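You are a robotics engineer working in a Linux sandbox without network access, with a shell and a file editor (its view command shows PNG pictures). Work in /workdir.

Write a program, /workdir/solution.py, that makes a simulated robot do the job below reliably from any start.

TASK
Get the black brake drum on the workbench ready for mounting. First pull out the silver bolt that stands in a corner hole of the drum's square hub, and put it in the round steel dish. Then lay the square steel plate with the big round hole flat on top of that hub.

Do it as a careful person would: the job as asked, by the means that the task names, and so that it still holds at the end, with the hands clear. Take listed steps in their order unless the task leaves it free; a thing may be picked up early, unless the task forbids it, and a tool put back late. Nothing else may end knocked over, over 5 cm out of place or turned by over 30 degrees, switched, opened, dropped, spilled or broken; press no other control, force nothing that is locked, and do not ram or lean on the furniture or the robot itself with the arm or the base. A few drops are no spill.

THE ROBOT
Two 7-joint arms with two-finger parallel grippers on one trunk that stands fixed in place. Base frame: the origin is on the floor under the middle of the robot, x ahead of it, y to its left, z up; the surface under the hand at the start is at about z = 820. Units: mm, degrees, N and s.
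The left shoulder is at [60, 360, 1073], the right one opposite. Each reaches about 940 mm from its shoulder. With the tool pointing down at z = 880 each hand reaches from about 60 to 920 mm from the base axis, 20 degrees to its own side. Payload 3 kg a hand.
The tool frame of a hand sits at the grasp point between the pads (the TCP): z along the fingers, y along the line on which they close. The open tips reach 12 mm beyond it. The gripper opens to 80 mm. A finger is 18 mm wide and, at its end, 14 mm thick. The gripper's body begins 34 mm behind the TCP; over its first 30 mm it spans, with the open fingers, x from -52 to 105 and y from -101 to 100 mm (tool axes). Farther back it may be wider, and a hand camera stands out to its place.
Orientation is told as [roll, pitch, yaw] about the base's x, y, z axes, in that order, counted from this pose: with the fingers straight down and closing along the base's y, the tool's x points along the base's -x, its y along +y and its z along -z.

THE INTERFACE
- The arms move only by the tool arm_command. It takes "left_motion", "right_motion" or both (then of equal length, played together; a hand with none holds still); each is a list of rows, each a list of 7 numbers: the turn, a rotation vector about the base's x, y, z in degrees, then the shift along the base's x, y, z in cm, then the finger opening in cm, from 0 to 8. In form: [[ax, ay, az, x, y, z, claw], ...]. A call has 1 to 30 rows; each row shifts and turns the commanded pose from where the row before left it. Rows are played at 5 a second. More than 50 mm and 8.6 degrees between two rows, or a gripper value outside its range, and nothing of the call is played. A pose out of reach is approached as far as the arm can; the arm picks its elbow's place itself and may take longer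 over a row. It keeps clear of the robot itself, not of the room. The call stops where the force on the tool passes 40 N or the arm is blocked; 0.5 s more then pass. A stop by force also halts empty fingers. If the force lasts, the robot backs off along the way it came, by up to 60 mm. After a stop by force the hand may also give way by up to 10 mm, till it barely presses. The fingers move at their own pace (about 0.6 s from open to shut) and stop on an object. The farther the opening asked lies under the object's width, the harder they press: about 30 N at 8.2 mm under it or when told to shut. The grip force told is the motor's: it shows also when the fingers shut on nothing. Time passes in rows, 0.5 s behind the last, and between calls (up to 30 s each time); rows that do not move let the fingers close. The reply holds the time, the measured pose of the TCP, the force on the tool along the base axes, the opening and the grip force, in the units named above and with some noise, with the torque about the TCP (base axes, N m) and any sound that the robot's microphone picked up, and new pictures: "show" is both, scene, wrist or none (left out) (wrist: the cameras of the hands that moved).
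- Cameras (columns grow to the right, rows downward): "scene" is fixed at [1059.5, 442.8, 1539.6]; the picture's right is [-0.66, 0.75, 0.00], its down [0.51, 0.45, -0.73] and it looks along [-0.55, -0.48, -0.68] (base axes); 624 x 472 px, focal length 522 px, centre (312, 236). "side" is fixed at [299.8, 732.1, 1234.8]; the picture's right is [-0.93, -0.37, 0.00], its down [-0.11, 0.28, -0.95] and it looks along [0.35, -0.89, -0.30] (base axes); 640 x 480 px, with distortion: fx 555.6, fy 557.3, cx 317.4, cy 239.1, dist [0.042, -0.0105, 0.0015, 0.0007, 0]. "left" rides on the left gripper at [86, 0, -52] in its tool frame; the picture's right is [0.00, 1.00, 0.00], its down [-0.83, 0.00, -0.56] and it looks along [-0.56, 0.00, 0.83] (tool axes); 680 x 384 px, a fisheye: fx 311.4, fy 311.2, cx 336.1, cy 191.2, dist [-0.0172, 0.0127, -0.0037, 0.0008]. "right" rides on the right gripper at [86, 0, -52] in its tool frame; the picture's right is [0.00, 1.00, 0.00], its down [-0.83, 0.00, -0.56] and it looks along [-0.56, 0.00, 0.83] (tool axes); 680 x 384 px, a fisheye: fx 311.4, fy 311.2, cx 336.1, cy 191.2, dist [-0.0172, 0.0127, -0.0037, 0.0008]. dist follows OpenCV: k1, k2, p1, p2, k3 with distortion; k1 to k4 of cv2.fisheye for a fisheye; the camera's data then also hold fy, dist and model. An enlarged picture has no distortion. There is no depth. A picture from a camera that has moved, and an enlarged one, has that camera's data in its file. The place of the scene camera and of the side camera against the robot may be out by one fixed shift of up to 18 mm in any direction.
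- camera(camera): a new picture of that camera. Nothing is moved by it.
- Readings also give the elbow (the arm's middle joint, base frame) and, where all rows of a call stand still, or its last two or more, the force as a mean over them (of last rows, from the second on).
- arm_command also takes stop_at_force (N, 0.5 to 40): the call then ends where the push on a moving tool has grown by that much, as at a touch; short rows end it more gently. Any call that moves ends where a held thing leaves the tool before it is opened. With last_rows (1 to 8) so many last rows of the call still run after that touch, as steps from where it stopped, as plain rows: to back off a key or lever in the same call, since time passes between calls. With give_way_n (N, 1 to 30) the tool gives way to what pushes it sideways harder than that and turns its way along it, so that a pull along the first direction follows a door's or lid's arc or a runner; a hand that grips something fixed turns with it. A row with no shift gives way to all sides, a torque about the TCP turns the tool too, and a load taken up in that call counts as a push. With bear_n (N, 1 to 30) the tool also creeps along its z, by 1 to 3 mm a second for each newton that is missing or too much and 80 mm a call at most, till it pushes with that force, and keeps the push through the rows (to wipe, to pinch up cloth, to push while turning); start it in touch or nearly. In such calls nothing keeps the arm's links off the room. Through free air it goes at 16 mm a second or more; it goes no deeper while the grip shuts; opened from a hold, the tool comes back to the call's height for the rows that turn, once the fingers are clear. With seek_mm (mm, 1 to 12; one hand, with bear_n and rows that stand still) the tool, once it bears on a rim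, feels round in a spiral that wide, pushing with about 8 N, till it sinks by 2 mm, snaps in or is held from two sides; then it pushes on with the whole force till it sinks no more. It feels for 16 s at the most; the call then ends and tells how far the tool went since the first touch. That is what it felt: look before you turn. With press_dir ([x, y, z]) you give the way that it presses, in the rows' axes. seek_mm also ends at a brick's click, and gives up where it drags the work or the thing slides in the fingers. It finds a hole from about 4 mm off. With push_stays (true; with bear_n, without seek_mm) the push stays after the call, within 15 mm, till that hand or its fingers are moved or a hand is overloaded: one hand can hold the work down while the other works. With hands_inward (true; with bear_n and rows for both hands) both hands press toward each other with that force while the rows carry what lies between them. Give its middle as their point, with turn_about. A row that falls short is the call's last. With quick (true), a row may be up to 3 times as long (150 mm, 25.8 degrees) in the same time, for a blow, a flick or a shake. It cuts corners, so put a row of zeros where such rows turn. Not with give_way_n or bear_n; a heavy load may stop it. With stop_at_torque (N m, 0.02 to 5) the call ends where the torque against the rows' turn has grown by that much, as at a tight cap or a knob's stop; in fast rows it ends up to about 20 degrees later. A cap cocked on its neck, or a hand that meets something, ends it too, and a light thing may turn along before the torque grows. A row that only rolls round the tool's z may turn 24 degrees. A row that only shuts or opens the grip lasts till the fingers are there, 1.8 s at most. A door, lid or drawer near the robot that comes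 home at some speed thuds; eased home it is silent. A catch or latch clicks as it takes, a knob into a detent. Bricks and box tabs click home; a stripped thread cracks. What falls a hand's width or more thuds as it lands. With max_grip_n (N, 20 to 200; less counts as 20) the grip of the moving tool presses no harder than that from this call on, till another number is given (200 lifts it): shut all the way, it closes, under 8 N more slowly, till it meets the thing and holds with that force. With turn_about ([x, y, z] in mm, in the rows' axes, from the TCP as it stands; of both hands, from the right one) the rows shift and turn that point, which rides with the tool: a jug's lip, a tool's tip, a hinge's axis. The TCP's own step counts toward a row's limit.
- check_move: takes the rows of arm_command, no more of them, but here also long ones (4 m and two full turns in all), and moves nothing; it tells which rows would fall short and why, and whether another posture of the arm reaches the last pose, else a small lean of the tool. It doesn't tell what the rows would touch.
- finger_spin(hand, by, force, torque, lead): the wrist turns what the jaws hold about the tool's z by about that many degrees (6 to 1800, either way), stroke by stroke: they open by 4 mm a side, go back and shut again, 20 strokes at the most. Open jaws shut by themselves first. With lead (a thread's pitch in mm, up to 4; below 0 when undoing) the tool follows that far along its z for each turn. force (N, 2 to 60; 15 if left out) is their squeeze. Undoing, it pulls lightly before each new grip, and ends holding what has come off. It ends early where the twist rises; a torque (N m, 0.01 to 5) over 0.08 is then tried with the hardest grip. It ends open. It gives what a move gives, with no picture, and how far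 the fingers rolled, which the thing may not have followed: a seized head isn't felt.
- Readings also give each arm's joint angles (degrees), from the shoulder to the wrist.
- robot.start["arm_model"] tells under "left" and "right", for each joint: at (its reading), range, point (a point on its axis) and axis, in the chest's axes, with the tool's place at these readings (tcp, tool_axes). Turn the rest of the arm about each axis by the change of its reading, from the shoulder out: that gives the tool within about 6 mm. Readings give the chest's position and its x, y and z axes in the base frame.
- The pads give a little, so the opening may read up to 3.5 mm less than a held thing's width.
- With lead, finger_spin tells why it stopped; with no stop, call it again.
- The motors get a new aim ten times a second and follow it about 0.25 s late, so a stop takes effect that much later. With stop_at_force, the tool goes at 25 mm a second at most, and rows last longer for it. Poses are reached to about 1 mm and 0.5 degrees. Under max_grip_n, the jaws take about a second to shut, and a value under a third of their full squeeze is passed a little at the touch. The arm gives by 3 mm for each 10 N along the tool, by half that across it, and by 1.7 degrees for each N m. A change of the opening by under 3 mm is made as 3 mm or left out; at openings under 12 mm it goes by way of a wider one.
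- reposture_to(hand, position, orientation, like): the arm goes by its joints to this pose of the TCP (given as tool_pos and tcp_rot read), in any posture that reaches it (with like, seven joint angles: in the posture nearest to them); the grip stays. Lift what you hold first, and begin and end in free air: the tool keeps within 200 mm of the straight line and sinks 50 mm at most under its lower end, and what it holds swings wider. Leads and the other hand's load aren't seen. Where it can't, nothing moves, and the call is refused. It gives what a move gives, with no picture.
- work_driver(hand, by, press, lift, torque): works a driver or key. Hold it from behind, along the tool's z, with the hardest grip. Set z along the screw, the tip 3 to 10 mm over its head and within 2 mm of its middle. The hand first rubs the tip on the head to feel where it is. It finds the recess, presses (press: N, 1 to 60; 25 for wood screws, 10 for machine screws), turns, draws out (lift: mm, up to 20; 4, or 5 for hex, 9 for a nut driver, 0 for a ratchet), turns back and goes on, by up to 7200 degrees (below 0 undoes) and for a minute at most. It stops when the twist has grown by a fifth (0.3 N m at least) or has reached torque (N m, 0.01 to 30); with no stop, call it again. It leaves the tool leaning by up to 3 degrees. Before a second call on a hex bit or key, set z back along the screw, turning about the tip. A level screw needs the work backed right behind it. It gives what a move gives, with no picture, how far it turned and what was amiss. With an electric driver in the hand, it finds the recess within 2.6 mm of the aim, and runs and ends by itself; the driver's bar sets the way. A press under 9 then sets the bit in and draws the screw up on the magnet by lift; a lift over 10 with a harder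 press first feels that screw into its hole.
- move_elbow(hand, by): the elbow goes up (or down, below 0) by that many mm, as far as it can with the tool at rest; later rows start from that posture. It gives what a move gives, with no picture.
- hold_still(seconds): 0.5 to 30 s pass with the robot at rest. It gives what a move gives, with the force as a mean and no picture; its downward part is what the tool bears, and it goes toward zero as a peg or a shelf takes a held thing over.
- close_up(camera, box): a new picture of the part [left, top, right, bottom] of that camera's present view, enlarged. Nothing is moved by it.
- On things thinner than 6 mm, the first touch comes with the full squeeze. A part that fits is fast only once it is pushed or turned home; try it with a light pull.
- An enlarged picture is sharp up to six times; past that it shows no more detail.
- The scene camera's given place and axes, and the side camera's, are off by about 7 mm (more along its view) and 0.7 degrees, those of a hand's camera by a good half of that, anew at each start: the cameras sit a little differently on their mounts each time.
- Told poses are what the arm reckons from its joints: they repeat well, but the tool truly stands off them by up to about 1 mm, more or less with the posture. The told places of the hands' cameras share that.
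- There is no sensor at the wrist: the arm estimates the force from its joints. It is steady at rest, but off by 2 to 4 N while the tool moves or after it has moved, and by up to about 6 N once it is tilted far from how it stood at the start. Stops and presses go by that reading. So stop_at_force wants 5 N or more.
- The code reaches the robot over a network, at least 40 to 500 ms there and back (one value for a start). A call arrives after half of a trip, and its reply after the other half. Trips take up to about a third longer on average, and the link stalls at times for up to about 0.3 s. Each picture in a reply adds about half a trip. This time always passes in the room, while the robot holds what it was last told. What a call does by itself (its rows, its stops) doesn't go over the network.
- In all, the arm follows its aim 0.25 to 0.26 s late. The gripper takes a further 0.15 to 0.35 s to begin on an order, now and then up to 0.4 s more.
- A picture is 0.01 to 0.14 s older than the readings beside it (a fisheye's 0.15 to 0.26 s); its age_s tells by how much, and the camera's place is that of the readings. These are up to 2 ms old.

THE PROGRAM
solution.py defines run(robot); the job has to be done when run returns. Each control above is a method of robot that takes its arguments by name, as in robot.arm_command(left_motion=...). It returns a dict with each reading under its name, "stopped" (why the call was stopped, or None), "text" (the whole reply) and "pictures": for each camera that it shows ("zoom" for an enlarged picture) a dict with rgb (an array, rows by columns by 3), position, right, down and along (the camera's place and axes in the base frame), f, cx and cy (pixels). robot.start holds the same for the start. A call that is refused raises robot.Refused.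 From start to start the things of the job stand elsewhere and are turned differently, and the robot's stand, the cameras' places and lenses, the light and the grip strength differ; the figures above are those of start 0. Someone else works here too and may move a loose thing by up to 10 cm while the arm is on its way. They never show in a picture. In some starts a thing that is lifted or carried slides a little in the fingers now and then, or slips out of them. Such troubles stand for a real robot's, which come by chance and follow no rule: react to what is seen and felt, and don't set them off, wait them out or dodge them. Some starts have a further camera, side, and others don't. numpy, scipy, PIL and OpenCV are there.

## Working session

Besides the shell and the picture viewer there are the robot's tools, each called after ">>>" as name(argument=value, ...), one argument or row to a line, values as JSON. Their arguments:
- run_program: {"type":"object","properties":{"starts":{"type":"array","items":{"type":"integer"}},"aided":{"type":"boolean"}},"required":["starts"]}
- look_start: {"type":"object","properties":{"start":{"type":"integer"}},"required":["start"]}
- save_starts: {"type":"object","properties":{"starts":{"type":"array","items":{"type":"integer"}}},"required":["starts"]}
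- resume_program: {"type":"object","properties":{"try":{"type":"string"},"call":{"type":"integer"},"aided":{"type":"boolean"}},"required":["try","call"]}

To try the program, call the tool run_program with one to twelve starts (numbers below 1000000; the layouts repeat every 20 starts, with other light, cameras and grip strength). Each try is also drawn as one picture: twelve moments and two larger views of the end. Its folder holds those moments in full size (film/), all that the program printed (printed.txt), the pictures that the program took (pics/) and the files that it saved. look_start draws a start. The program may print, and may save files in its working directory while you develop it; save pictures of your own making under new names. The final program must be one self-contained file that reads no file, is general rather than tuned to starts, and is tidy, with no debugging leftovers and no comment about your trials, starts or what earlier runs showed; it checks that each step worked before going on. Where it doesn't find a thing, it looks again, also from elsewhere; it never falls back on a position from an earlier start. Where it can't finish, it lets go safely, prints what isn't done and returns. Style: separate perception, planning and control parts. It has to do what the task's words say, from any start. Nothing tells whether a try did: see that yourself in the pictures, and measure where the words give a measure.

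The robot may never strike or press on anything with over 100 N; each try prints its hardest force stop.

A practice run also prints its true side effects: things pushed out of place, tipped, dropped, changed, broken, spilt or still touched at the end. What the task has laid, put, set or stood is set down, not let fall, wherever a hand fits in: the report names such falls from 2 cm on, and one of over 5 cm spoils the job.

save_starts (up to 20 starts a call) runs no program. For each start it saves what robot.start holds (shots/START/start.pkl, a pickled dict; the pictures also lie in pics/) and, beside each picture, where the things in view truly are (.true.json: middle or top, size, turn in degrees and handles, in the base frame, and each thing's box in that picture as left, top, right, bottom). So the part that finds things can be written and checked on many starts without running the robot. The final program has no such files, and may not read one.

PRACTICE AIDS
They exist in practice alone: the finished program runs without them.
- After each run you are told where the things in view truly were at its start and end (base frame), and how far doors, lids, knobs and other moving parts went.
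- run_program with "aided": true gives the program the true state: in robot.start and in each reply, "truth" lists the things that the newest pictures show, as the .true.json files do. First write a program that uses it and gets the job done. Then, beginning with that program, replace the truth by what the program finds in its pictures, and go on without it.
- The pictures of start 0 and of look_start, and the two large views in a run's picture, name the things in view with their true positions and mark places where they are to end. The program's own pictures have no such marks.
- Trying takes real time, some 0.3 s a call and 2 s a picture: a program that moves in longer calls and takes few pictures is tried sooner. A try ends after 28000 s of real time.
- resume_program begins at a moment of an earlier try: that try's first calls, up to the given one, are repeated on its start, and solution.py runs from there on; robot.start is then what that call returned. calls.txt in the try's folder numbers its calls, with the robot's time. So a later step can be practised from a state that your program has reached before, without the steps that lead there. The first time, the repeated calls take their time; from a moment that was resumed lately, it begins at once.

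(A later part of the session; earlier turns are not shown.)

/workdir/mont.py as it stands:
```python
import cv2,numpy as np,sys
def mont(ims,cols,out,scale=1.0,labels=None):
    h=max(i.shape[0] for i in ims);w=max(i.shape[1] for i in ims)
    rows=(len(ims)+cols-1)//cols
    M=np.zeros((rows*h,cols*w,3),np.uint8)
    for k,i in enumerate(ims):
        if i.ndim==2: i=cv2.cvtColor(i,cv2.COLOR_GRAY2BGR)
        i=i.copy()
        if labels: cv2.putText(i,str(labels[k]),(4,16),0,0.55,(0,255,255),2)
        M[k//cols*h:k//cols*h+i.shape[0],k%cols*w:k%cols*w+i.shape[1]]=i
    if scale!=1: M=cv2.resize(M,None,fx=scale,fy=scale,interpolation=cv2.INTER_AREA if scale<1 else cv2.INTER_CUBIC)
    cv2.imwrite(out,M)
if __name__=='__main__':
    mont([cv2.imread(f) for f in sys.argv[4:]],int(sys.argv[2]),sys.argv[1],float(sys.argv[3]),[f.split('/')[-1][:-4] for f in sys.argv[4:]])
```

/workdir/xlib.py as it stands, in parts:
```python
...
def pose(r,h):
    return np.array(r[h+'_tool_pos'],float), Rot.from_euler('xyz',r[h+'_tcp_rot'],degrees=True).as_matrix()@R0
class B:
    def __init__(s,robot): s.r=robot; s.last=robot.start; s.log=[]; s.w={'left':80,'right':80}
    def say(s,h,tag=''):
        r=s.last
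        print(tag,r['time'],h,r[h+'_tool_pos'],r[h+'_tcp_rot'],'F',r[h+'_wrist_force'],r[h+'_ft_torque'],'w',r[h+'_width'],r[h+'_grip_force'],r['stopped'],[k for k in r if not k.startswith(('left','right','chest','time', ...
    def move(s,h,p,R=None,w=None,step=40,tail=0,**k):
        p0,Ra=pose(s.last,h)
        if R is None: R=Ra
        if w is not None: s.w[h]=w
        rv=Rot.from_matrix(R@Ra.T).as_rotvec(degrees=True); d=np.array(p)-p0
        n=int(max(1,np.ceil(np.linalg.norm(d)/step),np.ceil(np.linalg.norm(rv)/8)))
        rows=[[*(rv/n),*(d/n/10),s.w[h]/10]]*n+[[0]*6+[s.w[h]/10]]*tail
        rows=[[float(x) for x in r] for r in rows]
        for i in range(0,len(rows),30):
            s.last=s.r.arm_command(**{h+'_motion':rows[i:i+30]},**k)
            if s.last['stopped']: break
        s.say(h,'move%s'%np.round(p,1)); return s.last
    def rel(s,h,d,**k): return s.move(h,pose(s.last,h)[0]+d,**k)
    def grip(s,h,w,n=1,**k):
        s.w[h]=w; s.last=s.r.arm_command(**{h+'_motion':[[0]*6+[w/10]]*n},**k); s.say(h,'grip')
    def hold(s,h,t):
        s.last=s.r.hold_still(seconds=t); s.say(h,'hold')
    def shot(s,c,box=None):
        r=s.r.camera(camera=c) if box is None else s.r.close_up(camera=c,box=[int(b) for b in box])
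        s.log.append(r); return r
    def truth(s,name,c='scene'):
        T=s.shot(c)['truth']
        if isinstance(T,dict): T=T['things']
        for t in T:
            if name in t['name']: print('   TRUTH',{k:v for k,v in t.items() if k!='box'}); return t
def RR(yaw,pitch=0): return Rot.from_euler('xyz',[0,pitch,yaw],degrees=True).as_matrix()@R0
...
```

```bash
cd /workdir; d=$(ls -d runs/* | tail -1); cut -c1-200 $d/printed.txt | grep -v 'move.*w 50.0 0.. None'; python3 mont.py v/a.png 3 0.8 $d/pics/*zoom.png $(ls $d/pics/*left.png | tail -1)
```

```text
   TRUTH {'name': 'steel setting plate', 'centre': [706.0, 215.0, 825.0], 'size': [104.0, 112.0, 10.0], 'yaw': -34.0, 'tilt': 0, 'foot_top_z': [820.0, 830.0]}
move[675.3 235.7 825. ] 7.1 left [675.4, 235.8, 832.8] [0.2, -0.1, 56.4] F [0.7, 1.2, 2.2] [-0.17, -0.08, 0.09] w 50.0 0.1 stopped in row 9 (left hand): the force on the tool changed by as much as was
hold 8.2 left [675.4, 235.8, 832.8] [0.3, -0.2, 56.4] F [0.5, 1.1, 2.2] [-0.17, -0.1, 0.09] w 50.0 0.1 None []
grip 12.1 left [675.2, 235.0, 834.3] [-0.2, 0.0, 55.8] F [-0.9, -0.5, 1.2] [0.21, 0.17, 0.08] w 27.8 30.1 None []
hold 13.2 left [675.2, 235.0, 834.3] [-0.1, 0.0, 55.8] F [-2.0, -0.2, 2.1] [-0.03, 0.24, -0.03] w 27.8 29.8 None []
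move[675.2 235.  859.3] 14.9 left [675.2, 235.3, 859.0] [0.3, 0.0, 55.9] F [0.0, 0.7, -7.9] [0.05, 0.2, -0.17] w 27.8 29.4 None []
hold 16.6 left [676.3, 235.4, 859.3] [0.3, 0.0, 55.9] F [0.3, -0.2, -7.0] [0.21, 0.07, -0.09] w 27.8 30.0 None []
   TRUTH {'name': 'steel setting plate', 'centre': [708.0, 214.0, 850.0], 'size': [104.0, 112.0, 10.0], 'yaw': -34.0, 'tilt': 0, 'foot_top_z': [844.0, 855.0]}
move[616.3 235.4 859.3] 18.3 left [615.4, 235.6, 859.6] [-0.2, 0.0, 55.9] F [0.5, 0.8, -6.7] [0.11, 0.05, -0.03] w 27.8 30.6 None []
move[675.4 235.6 859.6] 19.3 left [675.7, 235.0, 859.3] [-0.1, 0.0, 55.9] F [-0.4, 0.3, -7.0] [-0.07, -0.03, -0.05] w 27.8 30.6 None []
hold 30.0 left [675.4, 235.1, 859.3] [-0.1, 0.0, 55.9] F [-0.7, 0.5, -7.3] [-0.07, -0.07, -0.08] w 27.8 30.0 None []
   TRUTH {'name': 'steel setting plate', 'centre': [707.0, 215.0, 845.0], 'size': [104.0, 112.0, 10.0], 'yaw': -34.0, 'tilt': 3, 'foot_top_z': [837.0, 853.0]}
move[675.4 235.1 829.3] 33.1 left [676.0, 235.5, 838.0] [-0.7, 0.0, 55.9] F [0.6, 2.2, -4.2] [-0.27, 0.11, 0.03] w 27.8 30.3 stopped in row 10 (left hand): the force on the tool changed by as much as 
grip 34.3 left [676.1, 235.4, 838.1] [-0.2, -0.1, 55.9] F [0.3, 1.4, 1.2] [-0.07, -0.07, -0.17] w 49.8 0.0 None []
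move[676.1 235.4 898.1] 35.5 left [675.5, 235.3, 897.9] [-0.2, -0.1, 55.9] F [-0.3, 1.1, -0.4] [-0.16, -0.23, -0.18] w 49.8 0.2 None []
   TRUTH {'name': 'steel setting plate', 'centre': [708.0, 214.0, 825.0], 'size': [104.0, 112.0, 10.0], 'yaw': -34.0, 'tilt': 0, 'foot_top_z': [820.0, 830.0]}
move[677.3 234.7 880. ] 36.6 left [677.8, 233.8, 879.6] [0.2, -0.2, 55.9] F [-1.9, 0.9, 0.4] [-0.14, -0.45, 0.11] w 49.8 0.1 None []
move[677.3 234.7 880. ] 37.4 left [676.8, 235.6, 879.8] [0.2, -0.1, 55.9] F [-0.6, 0.0, -0.9] [0.01, -0.27, -0.03] w 49.8 0.0 None []
move[677.3 234.7 845. ] 38.4 left [677.8, 235.0, 845.5] [-0.2, 0.2, 56.3] F [0.9, 1.6, -0.9] [-0.05, -0.13, 0.04] w 49.8 0.0 None []
move[677.3 234.7 825. ] 40.8 left [677.5, 235.1, 832.8] [-0.2, 0.2, 56.3] F [-1.2, 0.5, 1.8] [-0.1, -0.31, -0.08] w 49.8 0.0 stopped in row 9 (left hand): the force on the tool changed by as much as w
hold 41.9 left [677.5, 235.1, 832.8] [-0.2, 0.2, 56.3] F [-1.3, 0.6, 1.6] [-0.11, -0.31, -0.07] w 49.8 0.0 None []
move[677.3 234.7 836.8] 43.0 left [677.6, 234.3, 836.9] [0.3, 0.1, 55.8] F [-0.6, 0.6, -0.2] [-0.07, -0.3, -0.08] w 49.8 0.0 None []
move[677.3 234.7 836.8] 44.0 left [676.9, 234.9, 836.8] [-0.3, -0.3, 55.8] F [-0.9, -0.1, 1.0] [0.04, -0.26, -0.09] w 49.8 0.0 None []
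grip 45.8 left [677.1, 234.7, 836.7] [-0.3, -0.3, 55.8] F [-1.1, 0.7, 0.8] [-0.14, -0.12, -0.11] w 27.8 29.9 None []
hold 46.9 left [677.0, 234.7, 836.8] [-0.4, -0.3, 55.8] F [-0.4, -0.9, 0.7] [-0.17, -0.39, -0.11] w 27.8 30.4 None []
move[677.  234.7 861.8] 48.6 left [676.6, 235.0, 862.0] [0.2, -0.2, 55.8] F [-1.6, 0.8, -7.9] [0.22, -0.05, -0.09] w 27.8 29.8 None []
hold 50.2 left [676.7, 235.1, 861.8] [0.2, -0.2, 55.8] F [-1.9, 0.9, -7.7] [0.21, -0.11, -0.03] w 27.8 30.3 None []
   TRUTH {'name': 'steel setting plate', 'centre': [708.0, 214.0, 849.0], 'size': [104.0, 112.0, 10.0], 'yaw': -34.0, 'tilt': 1, 'foot_top_z': [843.0, 855.0]}
move[616.7 235.1 861.8] 51.7 left [616.7, 234.9, 861.7] [-0.2, -0.2, 55.7] F [0.7, -0.2, -7.0] [0.1, 0.09, 0.05] w 27.8 30.5 None []
move[676.7 234.9 861.7] 52.8 left [676.6, 235.2, 862.0] [-0.2, -0.2, 55.8] F [-0.7, 1.5, -6.6] [0.02, -0.05, -0.03] w 27.8 29.9 None []
hold 63.4 left [676.5, 235.0, 861.5] [-0.2, -0.2, 55.8] F [0.4, 1.5, -6.8] [0.03, 0.1, -0.01] w 27.8 30.6 None []
   TRUTH {'name': 'steel setting plate', 'centre': [708.0, 214.0, 849.0], 'size': [104.0, 112.0, 10.0], 'yaw': -34.0, 'tilt': 1, 'foot_top_z': [843.0, 855.0]}
move[676.5 235.  831.5] 66.7 left [677.3, 234.6, 837.1] [-0.6, -0.3, 55.7] F [0.4, 1.3, -3.4] [0.05, 0.07, -0.13] w 27.8 29.6 stopped in row 10 (left hand): the force on the tool changed by as much as
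grip 68.0 left [677.4, 234.5, 837.2] [-0.1, -0.4, 55.7] F [0.0, 1.0, 0.9] [-0.08, -0.16, -0.05] w 49.8 0.0 None []
move[677.4 234.5 897.2] 69.1 left [677.1, 234.8, 897.0] [-0.1, -0.4, 55.7] F [0.2, 0.8, -0.2] [0.01, -0.13, -0.05] w 49.8 0.0 None []
   TRUTH {'name': 'steel setting plate', 'centre': [709.0, 213.0, 825.0], 'size': [104.0, 112.0, 10.0], 'yaw': -34.0, 'tilt': 0, 'foot_top_z': [820.0, 830.0]}
move[678.3 233.7 880. ] 70.2 left [678.6, 233.8, 879.8] [0.1, 0.1, 56.2] F [-0.8, 0.5, 0.5] [0.09, -0.33, -0.01] w 49.8 0.1 None []
move[678.3 233.7 880. ] 71.1 left [678.6, 233.9, 879.9] [0.1, 0.1, 56.2] F [-0.6, 0.3, 0.8] [0.1, -0.31, 0.0] w 49.8 0.1 None []
move[678.3 233.7 845. ] 72.1 left [677.3, 233.2, 844.7] [-0.2, -0.1, 55.7] F [-1.2, 0.7, 1.2] [-0.1, -0.3, 0.08] w 49.8 0.0 None []
move[678.3 233.7 825. ] 74.5 left [678.0, 233.2, 832.6] [-0.2, -0.1, 56.2] F [0.1, 1.3, 1.6] [-0.16, -0.13, -0.02] w 49.8 0.0 stopped in row 9 (left hand): the force on the tool changed by as much as 
hold 75.7 left [678.0, 233.3, 832.6] [-0.2, -0.1, 56.2] F [-0.2, 1.4, 1.7] [-0.16, -0.15, -0.02] w 49.8 0.0 None []
move[678.3 233.7 838.1] 76.8 left [678.5, 233.6, 837.9] [-0.1, 0.4, 55.7] F [0.5, 1.3, -0.1] [0.1, -0.06, -0.08] w 49.8 0.0 None []
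move[678.3 233.7 838.1] 77.8 left [678.4, 234.0, 838.2] [0.2, -0.2, 56.2] F [-0.1, 1.1, 0.7] [-0.3, -0.28, -0.09] w 49.8 0.0 None []
grip 79.5 left [678.1, 234.1, 838.1] [0.3, -0.2, 56.1] F [-0.8, 2.1, 0.2] [-0.32, -0.31, -0.18] w 27.8 30.0 None []
hold 80.7 left [678.1, 234.0, 838.1] [0.3, -0.2, 56.1] F [-1.0, 2.0, 0.1] [-0.36, -0.35, -0.22] w 27.8 29.5 None []
move[678.1 234.  863.1] 82.7 left [678.1, 233.9, 864.4] [0.0, -0.2, 56.2] F [-0.5, 1.3, 0.7] [-0.04, -0.25, 0.04] w 0.0 23.5 stopped in row 5 (left hand): the held thing left the tool; the commanded p
hold 84.3 left [678.2, 233.9, 864.3] [0.1, -0.2, 56.2] F [-0.8, 1.2, 0.6] [-0.13, -0.1, -0.05] w 0.0 24.1 None []
   TRUTH {'name': 'steel setting plate', 'centre': [717.0, 209.0, 825.0], 'size': [104.0, 112.0, 10.0], 'yaw': -34.0, 'tilt': 0, 'foot_top_z': [820.0, 830.0]}
move[618.2 233.9 864.3] 85.8 left [618.1, 233.5, 864.0] [-0.1, -0.3, 56.2] F [0.9, 0.8, 0.0] [-0.07, -0.06, 0.06] w 0.0 23.5 None []
move[678.1 233.5 864. ] 86.9 left [678.7, 234.6, 864.2] [0.2, -0.1, 56.2] F [-0.4, 2.6, 0.2] [-0.23, -0.29, -0.04] w 0.0 23.8 None []
hold 97.5 left [678.3, 234.4, 863.9] [0.1, -0.2, 56.2] F [0.0, 2.0, 1.2] [-0.11, -0.19, -0.05] w 0.0 23.2 None []
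   TRUTH {'name': 'steel setting plate', 'centre': [717.0, 209.0, 825.0], 'size': [104.0, 112.0, 10.0], 'yaw': -34.0, 'tilt': 0, 'foot_top_z': [820.0, 830.0]}
move[678.3 234.4 833.9] 100.7 left [678.7, 234.2, 842.6] [0.1, -0.2, 56.2] F [-0.8, 1.6, 1.1] [-0.04, -0.24, 0.11] w 0.0 23.3 stopped in row 10 (left hand): the force on the tool changed by as much as
grip 102.1 left [678.6, 234.1, 842.6] [0.1, -0.2, 56.2] F [-0.5, 2.0, 0.4] [-0.07, -0.17, -0.05] w 50.4 0.0 None []
move[678.6 234.1 902.6] 103.3 left [678.2, 234.1, 902.2] [0.1, -0.2, 56.2] F [-0.2, 1.1, 0.1] [-0.11, -0.25, -0.15] w 50.4 0.1 None []
   TRUTH {'name': 'steel setting plate', 'centre': [719.0, 208.0, 825.0], 'size': [104.0, 112.0, 10.0], 'yaw': -33.0, 'tilt': 0, 'foot_top_z': [820.0, 830.0]}
move[688.  228.2 880. ] 104.9 left [688.2, 228.0, 880.3] [-0.2, -17.9, 57.1] F [-0.5, 1.6, 2.1] [-0.22, -0.24, -0.08] w 50.4 0.0 None []
move[688.  228.2 880. ] 105.7 left [688.0, 228.7, 879.3] [0.3, -18.0, 56.8] F [-0.2, 1.6, 1.4] [-0.23, -0.26, 0.01] w 50.4 0.0 None []
move[688.  228.2 845. ] 106.6 left [687.8, 227.4, 846.6] [-0.3, -17.9, 57.0] F [-1.0, 0.9, -0.1] [-0.03, -0.36, -0.04] w 50.4 0.1 None []
move[688.  228.2 825. ] 108.7 left [688.9, 228.2, 835.1] [-0.3, -17.9, 57.0] F [0.1, 0.7, 1.8] [-0.07, -0.25, -0.09] w 50.4 0.1 stopped in row 7 (left hand): the force on the tool changed by as much a
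hold 109.8 left [688.9, 228.2, 835.1] [-0.3, -17.9, 57.0] F [0.0, 0.9, 2.0] [-0.07, -0.24, -0.1] w 50.4 0.0 None []
move[688.  228.2 836.1] 110.9 left [687.3, 228.4, 836.1] [0.2, -18.0, 57.3] F [0.6, 0.2, 0.0] [-0.02, -0.25, -0.1] w 50.4 0.1 None []
move[688.  228.2 836.1] 111.9 left [687.7, 228.0, 836.0] [0.3, -18.0, 56.8] F [-0.2, 0.5, -0.7] [-0.01, -0.28, 0.06] w 50.4 0.1 None []
grip 113.7 left [687.8, 228.2, 836.3] [0.2, -18.1, 56.7] F [-0.6, 1.0, -0.7] [-0.2, -0.44, -0.06] w 27.8 30.4 None []
hold 114.8 left [687.7, 228.2, 836.2] [0.1, -18.1, 56.8] F [-1.2, 1.6, 0.5] [-0.18, -0.4, -0.07] w 27.8 29.6 None []
move[687.7 228.2 861.2] 116.5 left [688.1, 228.3, 860.1] [0.3, -18.2, 56.8] F [0.5, 1.0, -8.5] [-0.03, 0.12, -0.19] w 27.8 30.4 None []
hold 118.1 left [688.0, 228.2, 860.1] [0.3, -18.2, 56.8] F [0.3, 1.0, -8.4] [-0.03, 0.11, -0.19] w 27.8 29.8 None []
   TRUTH {'name': 'steel setting plate', 'centre': [720.0, 208.0, 849.0], 'size': [104.0, 112.0, 10.0], 'yaw': -33.0, 'tilt': 0, 'foot_top_z': [843.0, 854.0]}
move[628.  228.2 860.1] 119.9 left [628.7, 228.1, 861.0] [0.0, -18.4, 56.8] F [-0.1, 0.1, 1.4] [-0.04, -0.28, 0.08] w 3.8 0.1 stopped in row 2 (left hand): the held thing left the tool; the commanded 
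move[688.7 228.1 861. ] 120.5 left [636.5, 228.1, 861.4] [0.1, -18.4, 56.8] F [-0.9, -0.6, 0.3] [0.01, -0.39, -0.01] w 0.0 23.2 stopped in row 1 (left hand): the held thing left the tool; the commande
hold 131.2 left [636.2, 228.0, 861.7] [0.0, -18.4, 56.8] F [0.1, -0.5, -0.7] [0.18, -0.24, 0.01] w 0.0 23.6 None []
   TRUTH {'name': 'steel setting plate', 'centre': [659.0, 207.0, 825.0], 'size': [104.0, 112.0, 10.0], 'yaw': -33.0, 'tilt': 0, 'foot_top_z': [820.0, 830.0]}
move[636.2 228.  831.7] 134.0 left [636.7, 227.8, 844.9] [0.0, -18.4, 56.8] F [0.6, -0.3, 0.4] [0.07, -0.13, 0.1] w 0.0 23.5 stopped in row 8 (left hand): the force on the tool changed by as much as w
grip 135.4 left [636.6, 227.9, 845.0] [0.0, -18.4, 56.8] F [0.7, -0.5, 0.2] [0.11, -0.13, 0.05] w 50.4 0.0 None []
move[636.6 227.9 905. ] 136.5 left [636.1, 228.2, 904.3] [0.0, -18.3, 56.7] F [0.2, -0.1, -0.2] [0.01, -0.07, -0.09] w 50.4 0.0 None []
   TRUTH {'name': 'steel setting plate', 'centre': [659.0, 207.0, 825.0], 'size': [104.0, 112.0, 10.0], 'yaw': -33.0, 'tilt': 0, 'foot_top_z': [820.0, 830.0]}
move[628.  227.2 880. ] 137.9 left [628.4, 226.7, 880.2] [0.0, -10.2, 57.1] F [-0.1, 1.6, 2.0] [-0.24, -0.14, 0.01] w 50.4 0.0 None []
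move[628.  227.2 880. ] 138.8 left [627.3, 227.9, 880.1] [0.1, -9.8, 57.1] F [1.4, -0.2, 0.7] [-0.09, 0.05, -0.11] w 50.4 0.0 None []
move[628.  227.2 845. ] 140.3 left [629.0, 227.6, 844.8] [0.2, -10.2, 57.1] F [-0.7, 0.2, 0.7] [-0.19, -0.29, -0.1] w 50.4 0.0 None []
move[628.  227.2 825. ] 142.4 left [628.1, 227.8, 834.1] [0.1, -10.2, 57.1] F [-0.6, 1.6, 2.0] [-0.29, -0.16, 0.01] w 50.4 0.1 stopped in row 7 (left hand): the force on the tool changed by as much as
hold 143.6 left [628.1, 227.8, 834.1] [0.1, -10.2, 57.1] F [-0.6, 1.6, 1.9] [-0.29, -0.15, 0.01] w 50.4 0.0 None []
move[628.  227.2 837.1] 145.4 left [627.6, 225.5, 838.2] [-0.1, -9.6, 56.8] F [0.7, 0.8, -1.4] [-0.03, -0.17, -0.04] w 50.4 0.0 None []
move[628.  227.2 837.1] 146.4 left [628.3, 227.4, 837.1] [-0.2, -10.1, 56.8] F [-0.7, 0.3, 0.2] [-0.08, -0.36, -0.1] w 50.4 0.0 None []
grip 148.2 left [628.2, 227.5, 837.1] [-0.2, -10.1, 56.8] F [-0.7, -0.5, 0.2] [-0.13, -0.5, -0.1] w 27.8 29.8 None []
hold 149.3 left [628.2, 227.5, 837.1] [-0.2, -10.1, 56.8] F [0.2, -0.3, 0.3] [-0.27, -0.46, -0.14] w 27.8 29.9 None []
move[628.2 227.5 862.1] 150.9 left [627.8, 228.4, 861.8] [0.3, -10.1, 56.7] F [-0.3, 2.1, -7.8] [-0.1, -0.26, -0.07] w 27.8 30.0 None []
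hold 152.6 left [627.7, 228.4, 861.6] [0.3, -10.1, 56.7] F [-0.6, 1.9, -7.9] [-0.09, -0.28, 0.0] w 27.8 29.9 None []
   TRUTH {'name': 'steel setting plate', 'centre': [659.0, 207.0, 849.0], 'size': [104.0, 112.0, 10.0], 'yaw': -33.0, 'tilt': 0, 'foot_top_z': [844.0, 855.0]}
move[567.7 228.4 861.6] 154.2 left [568.1, 228.4, 862.1] [-0.2, -10.3, 56.9] F [0.0, -0.4, 1.4] [0.2, -0.2, -0.16] w 0.0 23.8 stopped in row 2 (left hand): the held thing left the tool; the commanded 
move[628.1 228.4 862.1] 155.2 left [628.2, 228.1, 861.8] [0.0, -10.2, 56.9] F [-1.2, -0.1, 0.6] [0.01, -0.35, 0.08] w 0.0 23.4 None []
hold 165.8 left [628.0, 228.2, 861.8] [-0.2, -10.3, 56.9] F [-0.6, -0.5, 0.3] [0.08, -0.31, 0.05] w 0.0 23.4 None []
   TRUTH {'name': 'steel setting plate', 'centre': [634.0, 208.0, 825.0], 'size': [104.0, 112.0, 10.0], 'yaw': -35.0, 'tilt': 0, 'foot_top_z': [820.0, 830.0]}
move[628.  228.2 831.8] 168.5 left [627.6, 228.1, 844.0] [-0.1, -10.3, 56.9] F [0.7, 1.5, 2.7] [-0.27, -0.01, 0.15] w 0.0 23.4 stopped in row 8 (left hand): the force on the tool changed by as much as
grip 170.0 left [628.5, 228.9, 844.1] [-0.1, -10.3, 56.9] F [-0.3, 1.4, 1.4] [-0.08, -0.16, -0.06] w 50.4 0.2 None []
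move[628.5 228.9 904.1] 171.0 left [628.4, 228.5, 903.6] [-0.1, -10.3, 56.9] F [0.8, 1.0, -0.8] [-0.06, -0.06, 0.0] w 50.4 0.0 None []
```

View /workdir/v/a.png

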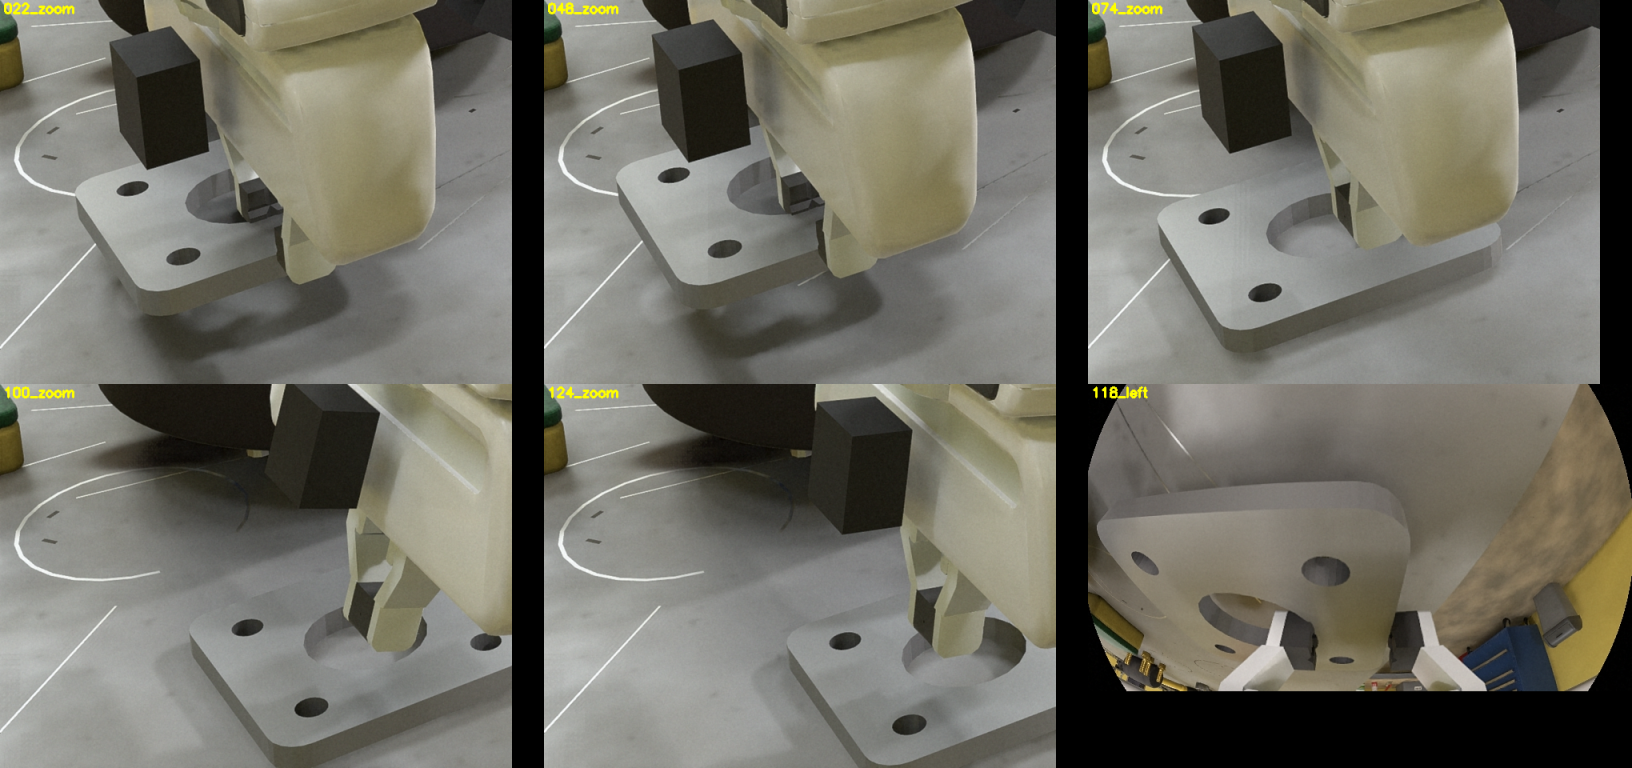

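```bash
cd /workdir; python3 - <<'E'
s=open('xlib.py').read()
s=s.replace("        s.say(h,'move%s'%np.round(p,1)); return s.last","        if s.last['stopped'] or s.v: s.say(h,'move')\n        return s.last")
s=s.replace("s.log=[];","s.log=[]; s.v=0;")
s=s.replace("r['stopped'],[k for k in r if not k.startswith(('left','right','chest','time','stopped','text','truth','pictures'))])","(r['stopped'] or '')[28:60])")
s=s.replace("print('   TRUTH',{k:v for k,v in t.items() if k!='box'})","print('   TRUTH',t['centre'],t.get('yaw'),t.get('tilt'),t.get('foot_top_z'))")
s=s.replace("r[h+'_ft_torque'],","")
open('xlib.py','w').write(s)
E
cat > x1.py <<'E'
def run(robot):
    b=B(robot); h='left'
    for depth,pitch,w in ((9,0,40),(6,0,40),(4,0,40),(9,-20,40)):
        print('=====',depth,pitch)
        t=b.truth('plate'); c=np.array(t['centre']); yaw=t['yaw']
        g=c.copy(); R=RR(0,pitch); g[0]-=7*np.sin(np.radians(-pitch))
        g[2]=880; b.move(h,g,R,0); b.move(h,g,R,0)
        g[2]=845;b.move(h,g,R)
        g[2]=825;b.move(h,g,R,step=2,stop_at_force=6)
        z=pose(b.last,h)[0][2]
        g[2]=z+9.3-depth; b.move(h,g,R,tail=1); b.move(h,g,R,tail=1)
        b.grip(h,w); b.hold(h,0.5)
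        b.rel(h,[0,0,25],step=5); b.hold(h,1); b.truth('plate'); b.shot(h)
        b.rel(h,[-60,0,0],step=30);b.rel(h,[60,0,0],step=30);b.hold(h,5);
        t=b.truth('plate','side'); b.shot('side',[100,320,230,440])
        b.rel(h,[0,0,-30],step=3,stop_at_force=10); b.grip(h,0); b.rel(h,[0,0,60])
    b.s=b.grip(h,0,max_grip_n=70);b.hold(h,1)
    pickle.dump(b.log,open('log.pkl','wb'))
E
cat xlib.py x1.py > solution.py
```

```text
(no output)
```

>>> run_program(
  starts=[0],
  aided=true,
)

```text
start 0: the program ran to its end; ended at 131 s after 86 calls; force stops 1, the hardest at 40 N; side effects: none; picture: runs/005_start0/film.png
truly, at the start (base frame, mm): silver flange bolt middle [743.0, 17.0, 939.0], turned -135.0 degrees; steel parts dish middle [587.0, -180.0, 841.0], turned -91.0 degrees; steel setting plate middle [706.0, 215.0, 825.0], turned -34.0 degrees; right brake drum middle [792.0, 14.0, 888.0], turned -135.0 degrees; nut middle [560.0, -197.0, 838.0], turned -56.0 degrees; washer middle [610.0, -212.0, 835.0], turned -96.0 degrees; nut middle [599.0, -181.0, 838.0], turned -26.0 degrees; nut middle [570.0, -153.0, 838.0], turned -86.0 degrees; washer middle [618.0, -155.0, 835.0], turned -96.0 degrees; crumpled paper ball middle [742.0, -391.0, 846.0], turned -135.0 degrees
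truly, at the end (base frame, mm): silver flange bolt middle [743.0, 17.0, 939.0], turned -135.0 degrees; steel parts dish middle [587.0, -180.0, 841.0], turned -91.0 degrees; steel setting plate middle [707.0, 213.0, 825.0], turned -24.0 degrees; right brake drum middle [793.0, 13.0, 888.0], turned -135.0 degrees; sponge middle [948.0, 156.0, 836.0]; nut middle [560.0, -197.0, 838.0], turned -56.0 degrees; washer middle [610.0, -212.0, 835.0], turned -96.0 degrees; nut middle [599.0, -181.0, 838.0], turned -26.0 degrees; nut middle [570.0, -153.0, 838.0], turned -86.0 degrees; washer middle [618.0, -155.0, 835.0], turned -96.0 degrees; yellow flange bolt middle [1080.0, 214.0, 840.0], turned -24.0 degrees; yellow flange bolt middle [1096.0, 247.0, 840.0], turned -61.0 degrees; crumpled paper ball middle [742.0, -391.0, 846.0], turned -135.0 degrees; yellow flange bolt middle [1129.0, 264.0, 840.0], turned -98.0 degrees
.2, 836.1] [-0.1, -0.3, -0.4] F [-0.2, 0.4, 0.8] w 24.4 0.0 
hold 47.4 left [705.9, 213.2, 836.1] [-0.1, -0.3, -0.3] F [-0.2, 0.4, 0.8] w 24.4 0.0 
hold 50.7 left [706.3, 213.8, 858.6] [-0.1, -0.3, -0.3] F [0.5, 0.9, -9.2] w 24.4 0.0 
   TRUTH [707.0, 213.0, 847.0] -30.0 0 [842.0, 853.0]
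hold 58.9 left [705.8, 213.3, 858.3] [-0.1, -0.3, -0.3] F [-0.3, 1.4, -6.5] w 24.4 0.1 
   TRUTH [706.0, 213.0, 847.0] -30.0 0 [842.0, 852.0]
move 62.2 left [707.0, 213.6, 836.3] [-0.1, -0.4, -0.3] F [-2.1, 0.6, 1.1] w 24.4 0.0 ): the force on the tool changed
grip 63.6 left [706.0, 213.7, 836.4] [-0.1, -0.5, -0.2] F [0.6, 1.3, 0.7] w 0.0 23.3 
===== 4 0
   TRUTH [707.0, 213.0, 825.0] -30.0 0 [820.0, 830.0]
move 69.7 left [707.0, 213.4, 832.7] [-0.2, 0.1, -0.2] F [0.1, 0.8, 2.6] w 0.0 23.4 : the force on the tool changed 
grip 77.5 left [707.2, 213.2, 837.6] [0.0, 0.0, -0.1] F [-1.5, 2.5, -1.9] w 24.2 0.2 
hold 78.6 left [707.2, 213.2, 837.6] [0.1, -0.1, -0.1] F [-1.5, 2.5, -1.9] w 24.2 0.2 
hold 81.9 left [706.9, 214.1, 859.3] [0.3, 0.1, -0.2] F [-3.1, 5.5, -10.2] w 24.0 0.1 
   TRUTH [706.0, 214.0, 847.0] -28.0 0 [841.0, 852.0]
move 84.8 left [705.8, 213.9, 859.0] [0.1, 0.0, 0.1] F [-1.3, 1.2, -5.6] w 24.0 0.1 : the force on the tool passed i
hold 90.4 left [705.6, 213.6, 859.0] [0.1, 0.1, 0.1] F [-0.9, 0.9, -6.4] w 24.2 0.0 
   TRUTH [705.0, 213.0, 846.0] -28.0 0 [841.0, 851.0]
move 93.7 left [706.7, 212.9, 837.8] [0.1, -0.1, 0.1] F [0.8, 0.5, 1.1] w 24.2 0.0 ): the force on the tool changed
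grip 95.3 left [705.4, 213.3, 837.8] [0.2, 0.1, -0.2] F [0.8, 0.8, 0.9] w 0.0 23.4 
===== 9 -20
   TRUTH [705.0, 213.0, 825.0] -28.0 0 [820.0, 830.0]
move 101.8 left [702.3, 212.9, 834.9] [0.1, -19.7, -0.3] F [0.3, 0.9, 2.4] w 0.0 23.2 : the force on the tool changed 
grip 109.5 left [703.4, 211.7, 835.1] [-0.2, -20.1, 0.2] F [1.2, -2.3, 0.1] w 28.4 0.1 
hold 110.6 left [703.4, 211.7, 835.1] [-0.3, -20.1, 0.2] F [1.2, -2.4, 0.2] w 28.4 0.1 
hold 113.9 left [703.7, 213.3, 857.5] [-0.2, -19.9, 0.2] F [0.1, -0.3, -7.9] w 28.8 0.1 
   TRUTH [706.0, 213.0, 847.0] -23.0 0 [842.0, 853.0]
hold 122.1 left [703.3, 213.4, 857.7] [-0.2, -19.9, 0.2] F [0.3, 0.7, -6.9] w 29.0 0.1 
   TRUTH [705.0, 213.0, 847.0] -23.0 1 [842.0, 853.0]
grip 127.2 left [704.3, 214.0, 835.0] [-0.2, -20.3, -0.1] F [-0.8, 3.6, 7.5] w 0.0 24.0 
grip 129.1 left [703.3, 213.2, 890.1] [-0.2, -20.1, -0.1] F [0.5, -0.4, 0.9] w 0.0 23.9 
hold 130.8 left [703.3, 213.2, 890.1] [-0.2, -20.1, -0.1] F [0.5, -0.4, 1.0] w 0.0 23.4
```

```bash
cd /workdir; d=$(ls -d runs/* | tail -1); head -20 $d/printed.txt | cut -c1-200; python3 mont.py v/a.png 3 0.7 $d/pics/*zoom.png $(ls $d/pics/*left.png | tail -2)
```

```text
===== 9 0
   TRUTH [706.0, 215.0, 825.0] -34.0 0 [820.0, 830.0]
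move 7.3 left [706.3, 215.2, 832.7] [0.0, -0.1, 0.0] F [0.7, 0.6, -0.1] w 0.0 23.6 : the force on the tool changed 
grip 15.0 left [705.4, 214.2, 833.8] [-0.3, 0.2, -0.1] F [-1.7, -0.3, -0.4] w 24.6 0.1 
hold 16.2 left [705.4, 214.2, 833.8] [-0.3, 0.2, 0.0] F [-1.6, -0.3, -0.2] w 24.8 0.1 
hold 19.5 left [705.7, 215.3, 855.8] [-0.3, 0.2, 0.0] F [0.0, 1.8, -8.7] w 24.8 0.1 
   TRUTH [706.0, 214.0, 847.0] -31.0 0 [842.0, 852.0]
hold 27.7 left [705.8, 215.3, 855.7] [-0.3, 0.2, 0.0] F [0.0, 0.5, -6.0] w 24.8 0.1 
   TRUTH [706.0, 214.0, 847.0] -32.0 0 [842.0, 852.0]
move 31.0 left [706.4, 215.2, 833.7] [-0.3, 0.2, 0.0] F [-0.8, 0.6, 1.1] w 25.0 0.0 ): the force on the tool changed
grip 32.4 left [705.7, 214.6, 834.2] [-0.3, 0.1, 0.1] F [-0.7, 0.9, -0.4] w 0.0 23.3 
===== 6 0
   TRUTH [706.0, 214.0, 825.0] -33.0 0 [820.0, 830.0]
move 38.5 left [706.1, 214.3, 832.6] [0.3, 0.0, -0.3] F [-0.7, 0.8, 2.3] w 0.0 24.1 : the force on the tool changed 
grip 46.3 left [705.9, 213.2, 836.1] [-0.1, -0.3, -0.4] F [-0.2, 0.4, 0.8] w 24.4 0.0 
hold 47.4 left [705.9, 213.2, 836.1] [-0.1, -0.3, -0.3] F [-0.2, 0.4, 0.8] w 24.4 0.0 
hold 50.7 left [706.3, 213.8, 858.6] [-0.1, -0.3, -0.3] F [0.5, 0.9, -9.2] w 24.4 0.0 
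   TRUTH [707.0, 213.0, 847.0] -30.0 0 [842.0, 853.0]
hold 58.9 left [705.8, 213.3, 858.3] [-0.1, -0.3, -0.3] F [-0.3, 1.4, -6.5] w 24.4 0.1 
   TRUTH [706.0, 213.0, 847.0] -30.0 0 [842.0, 852.0]
```

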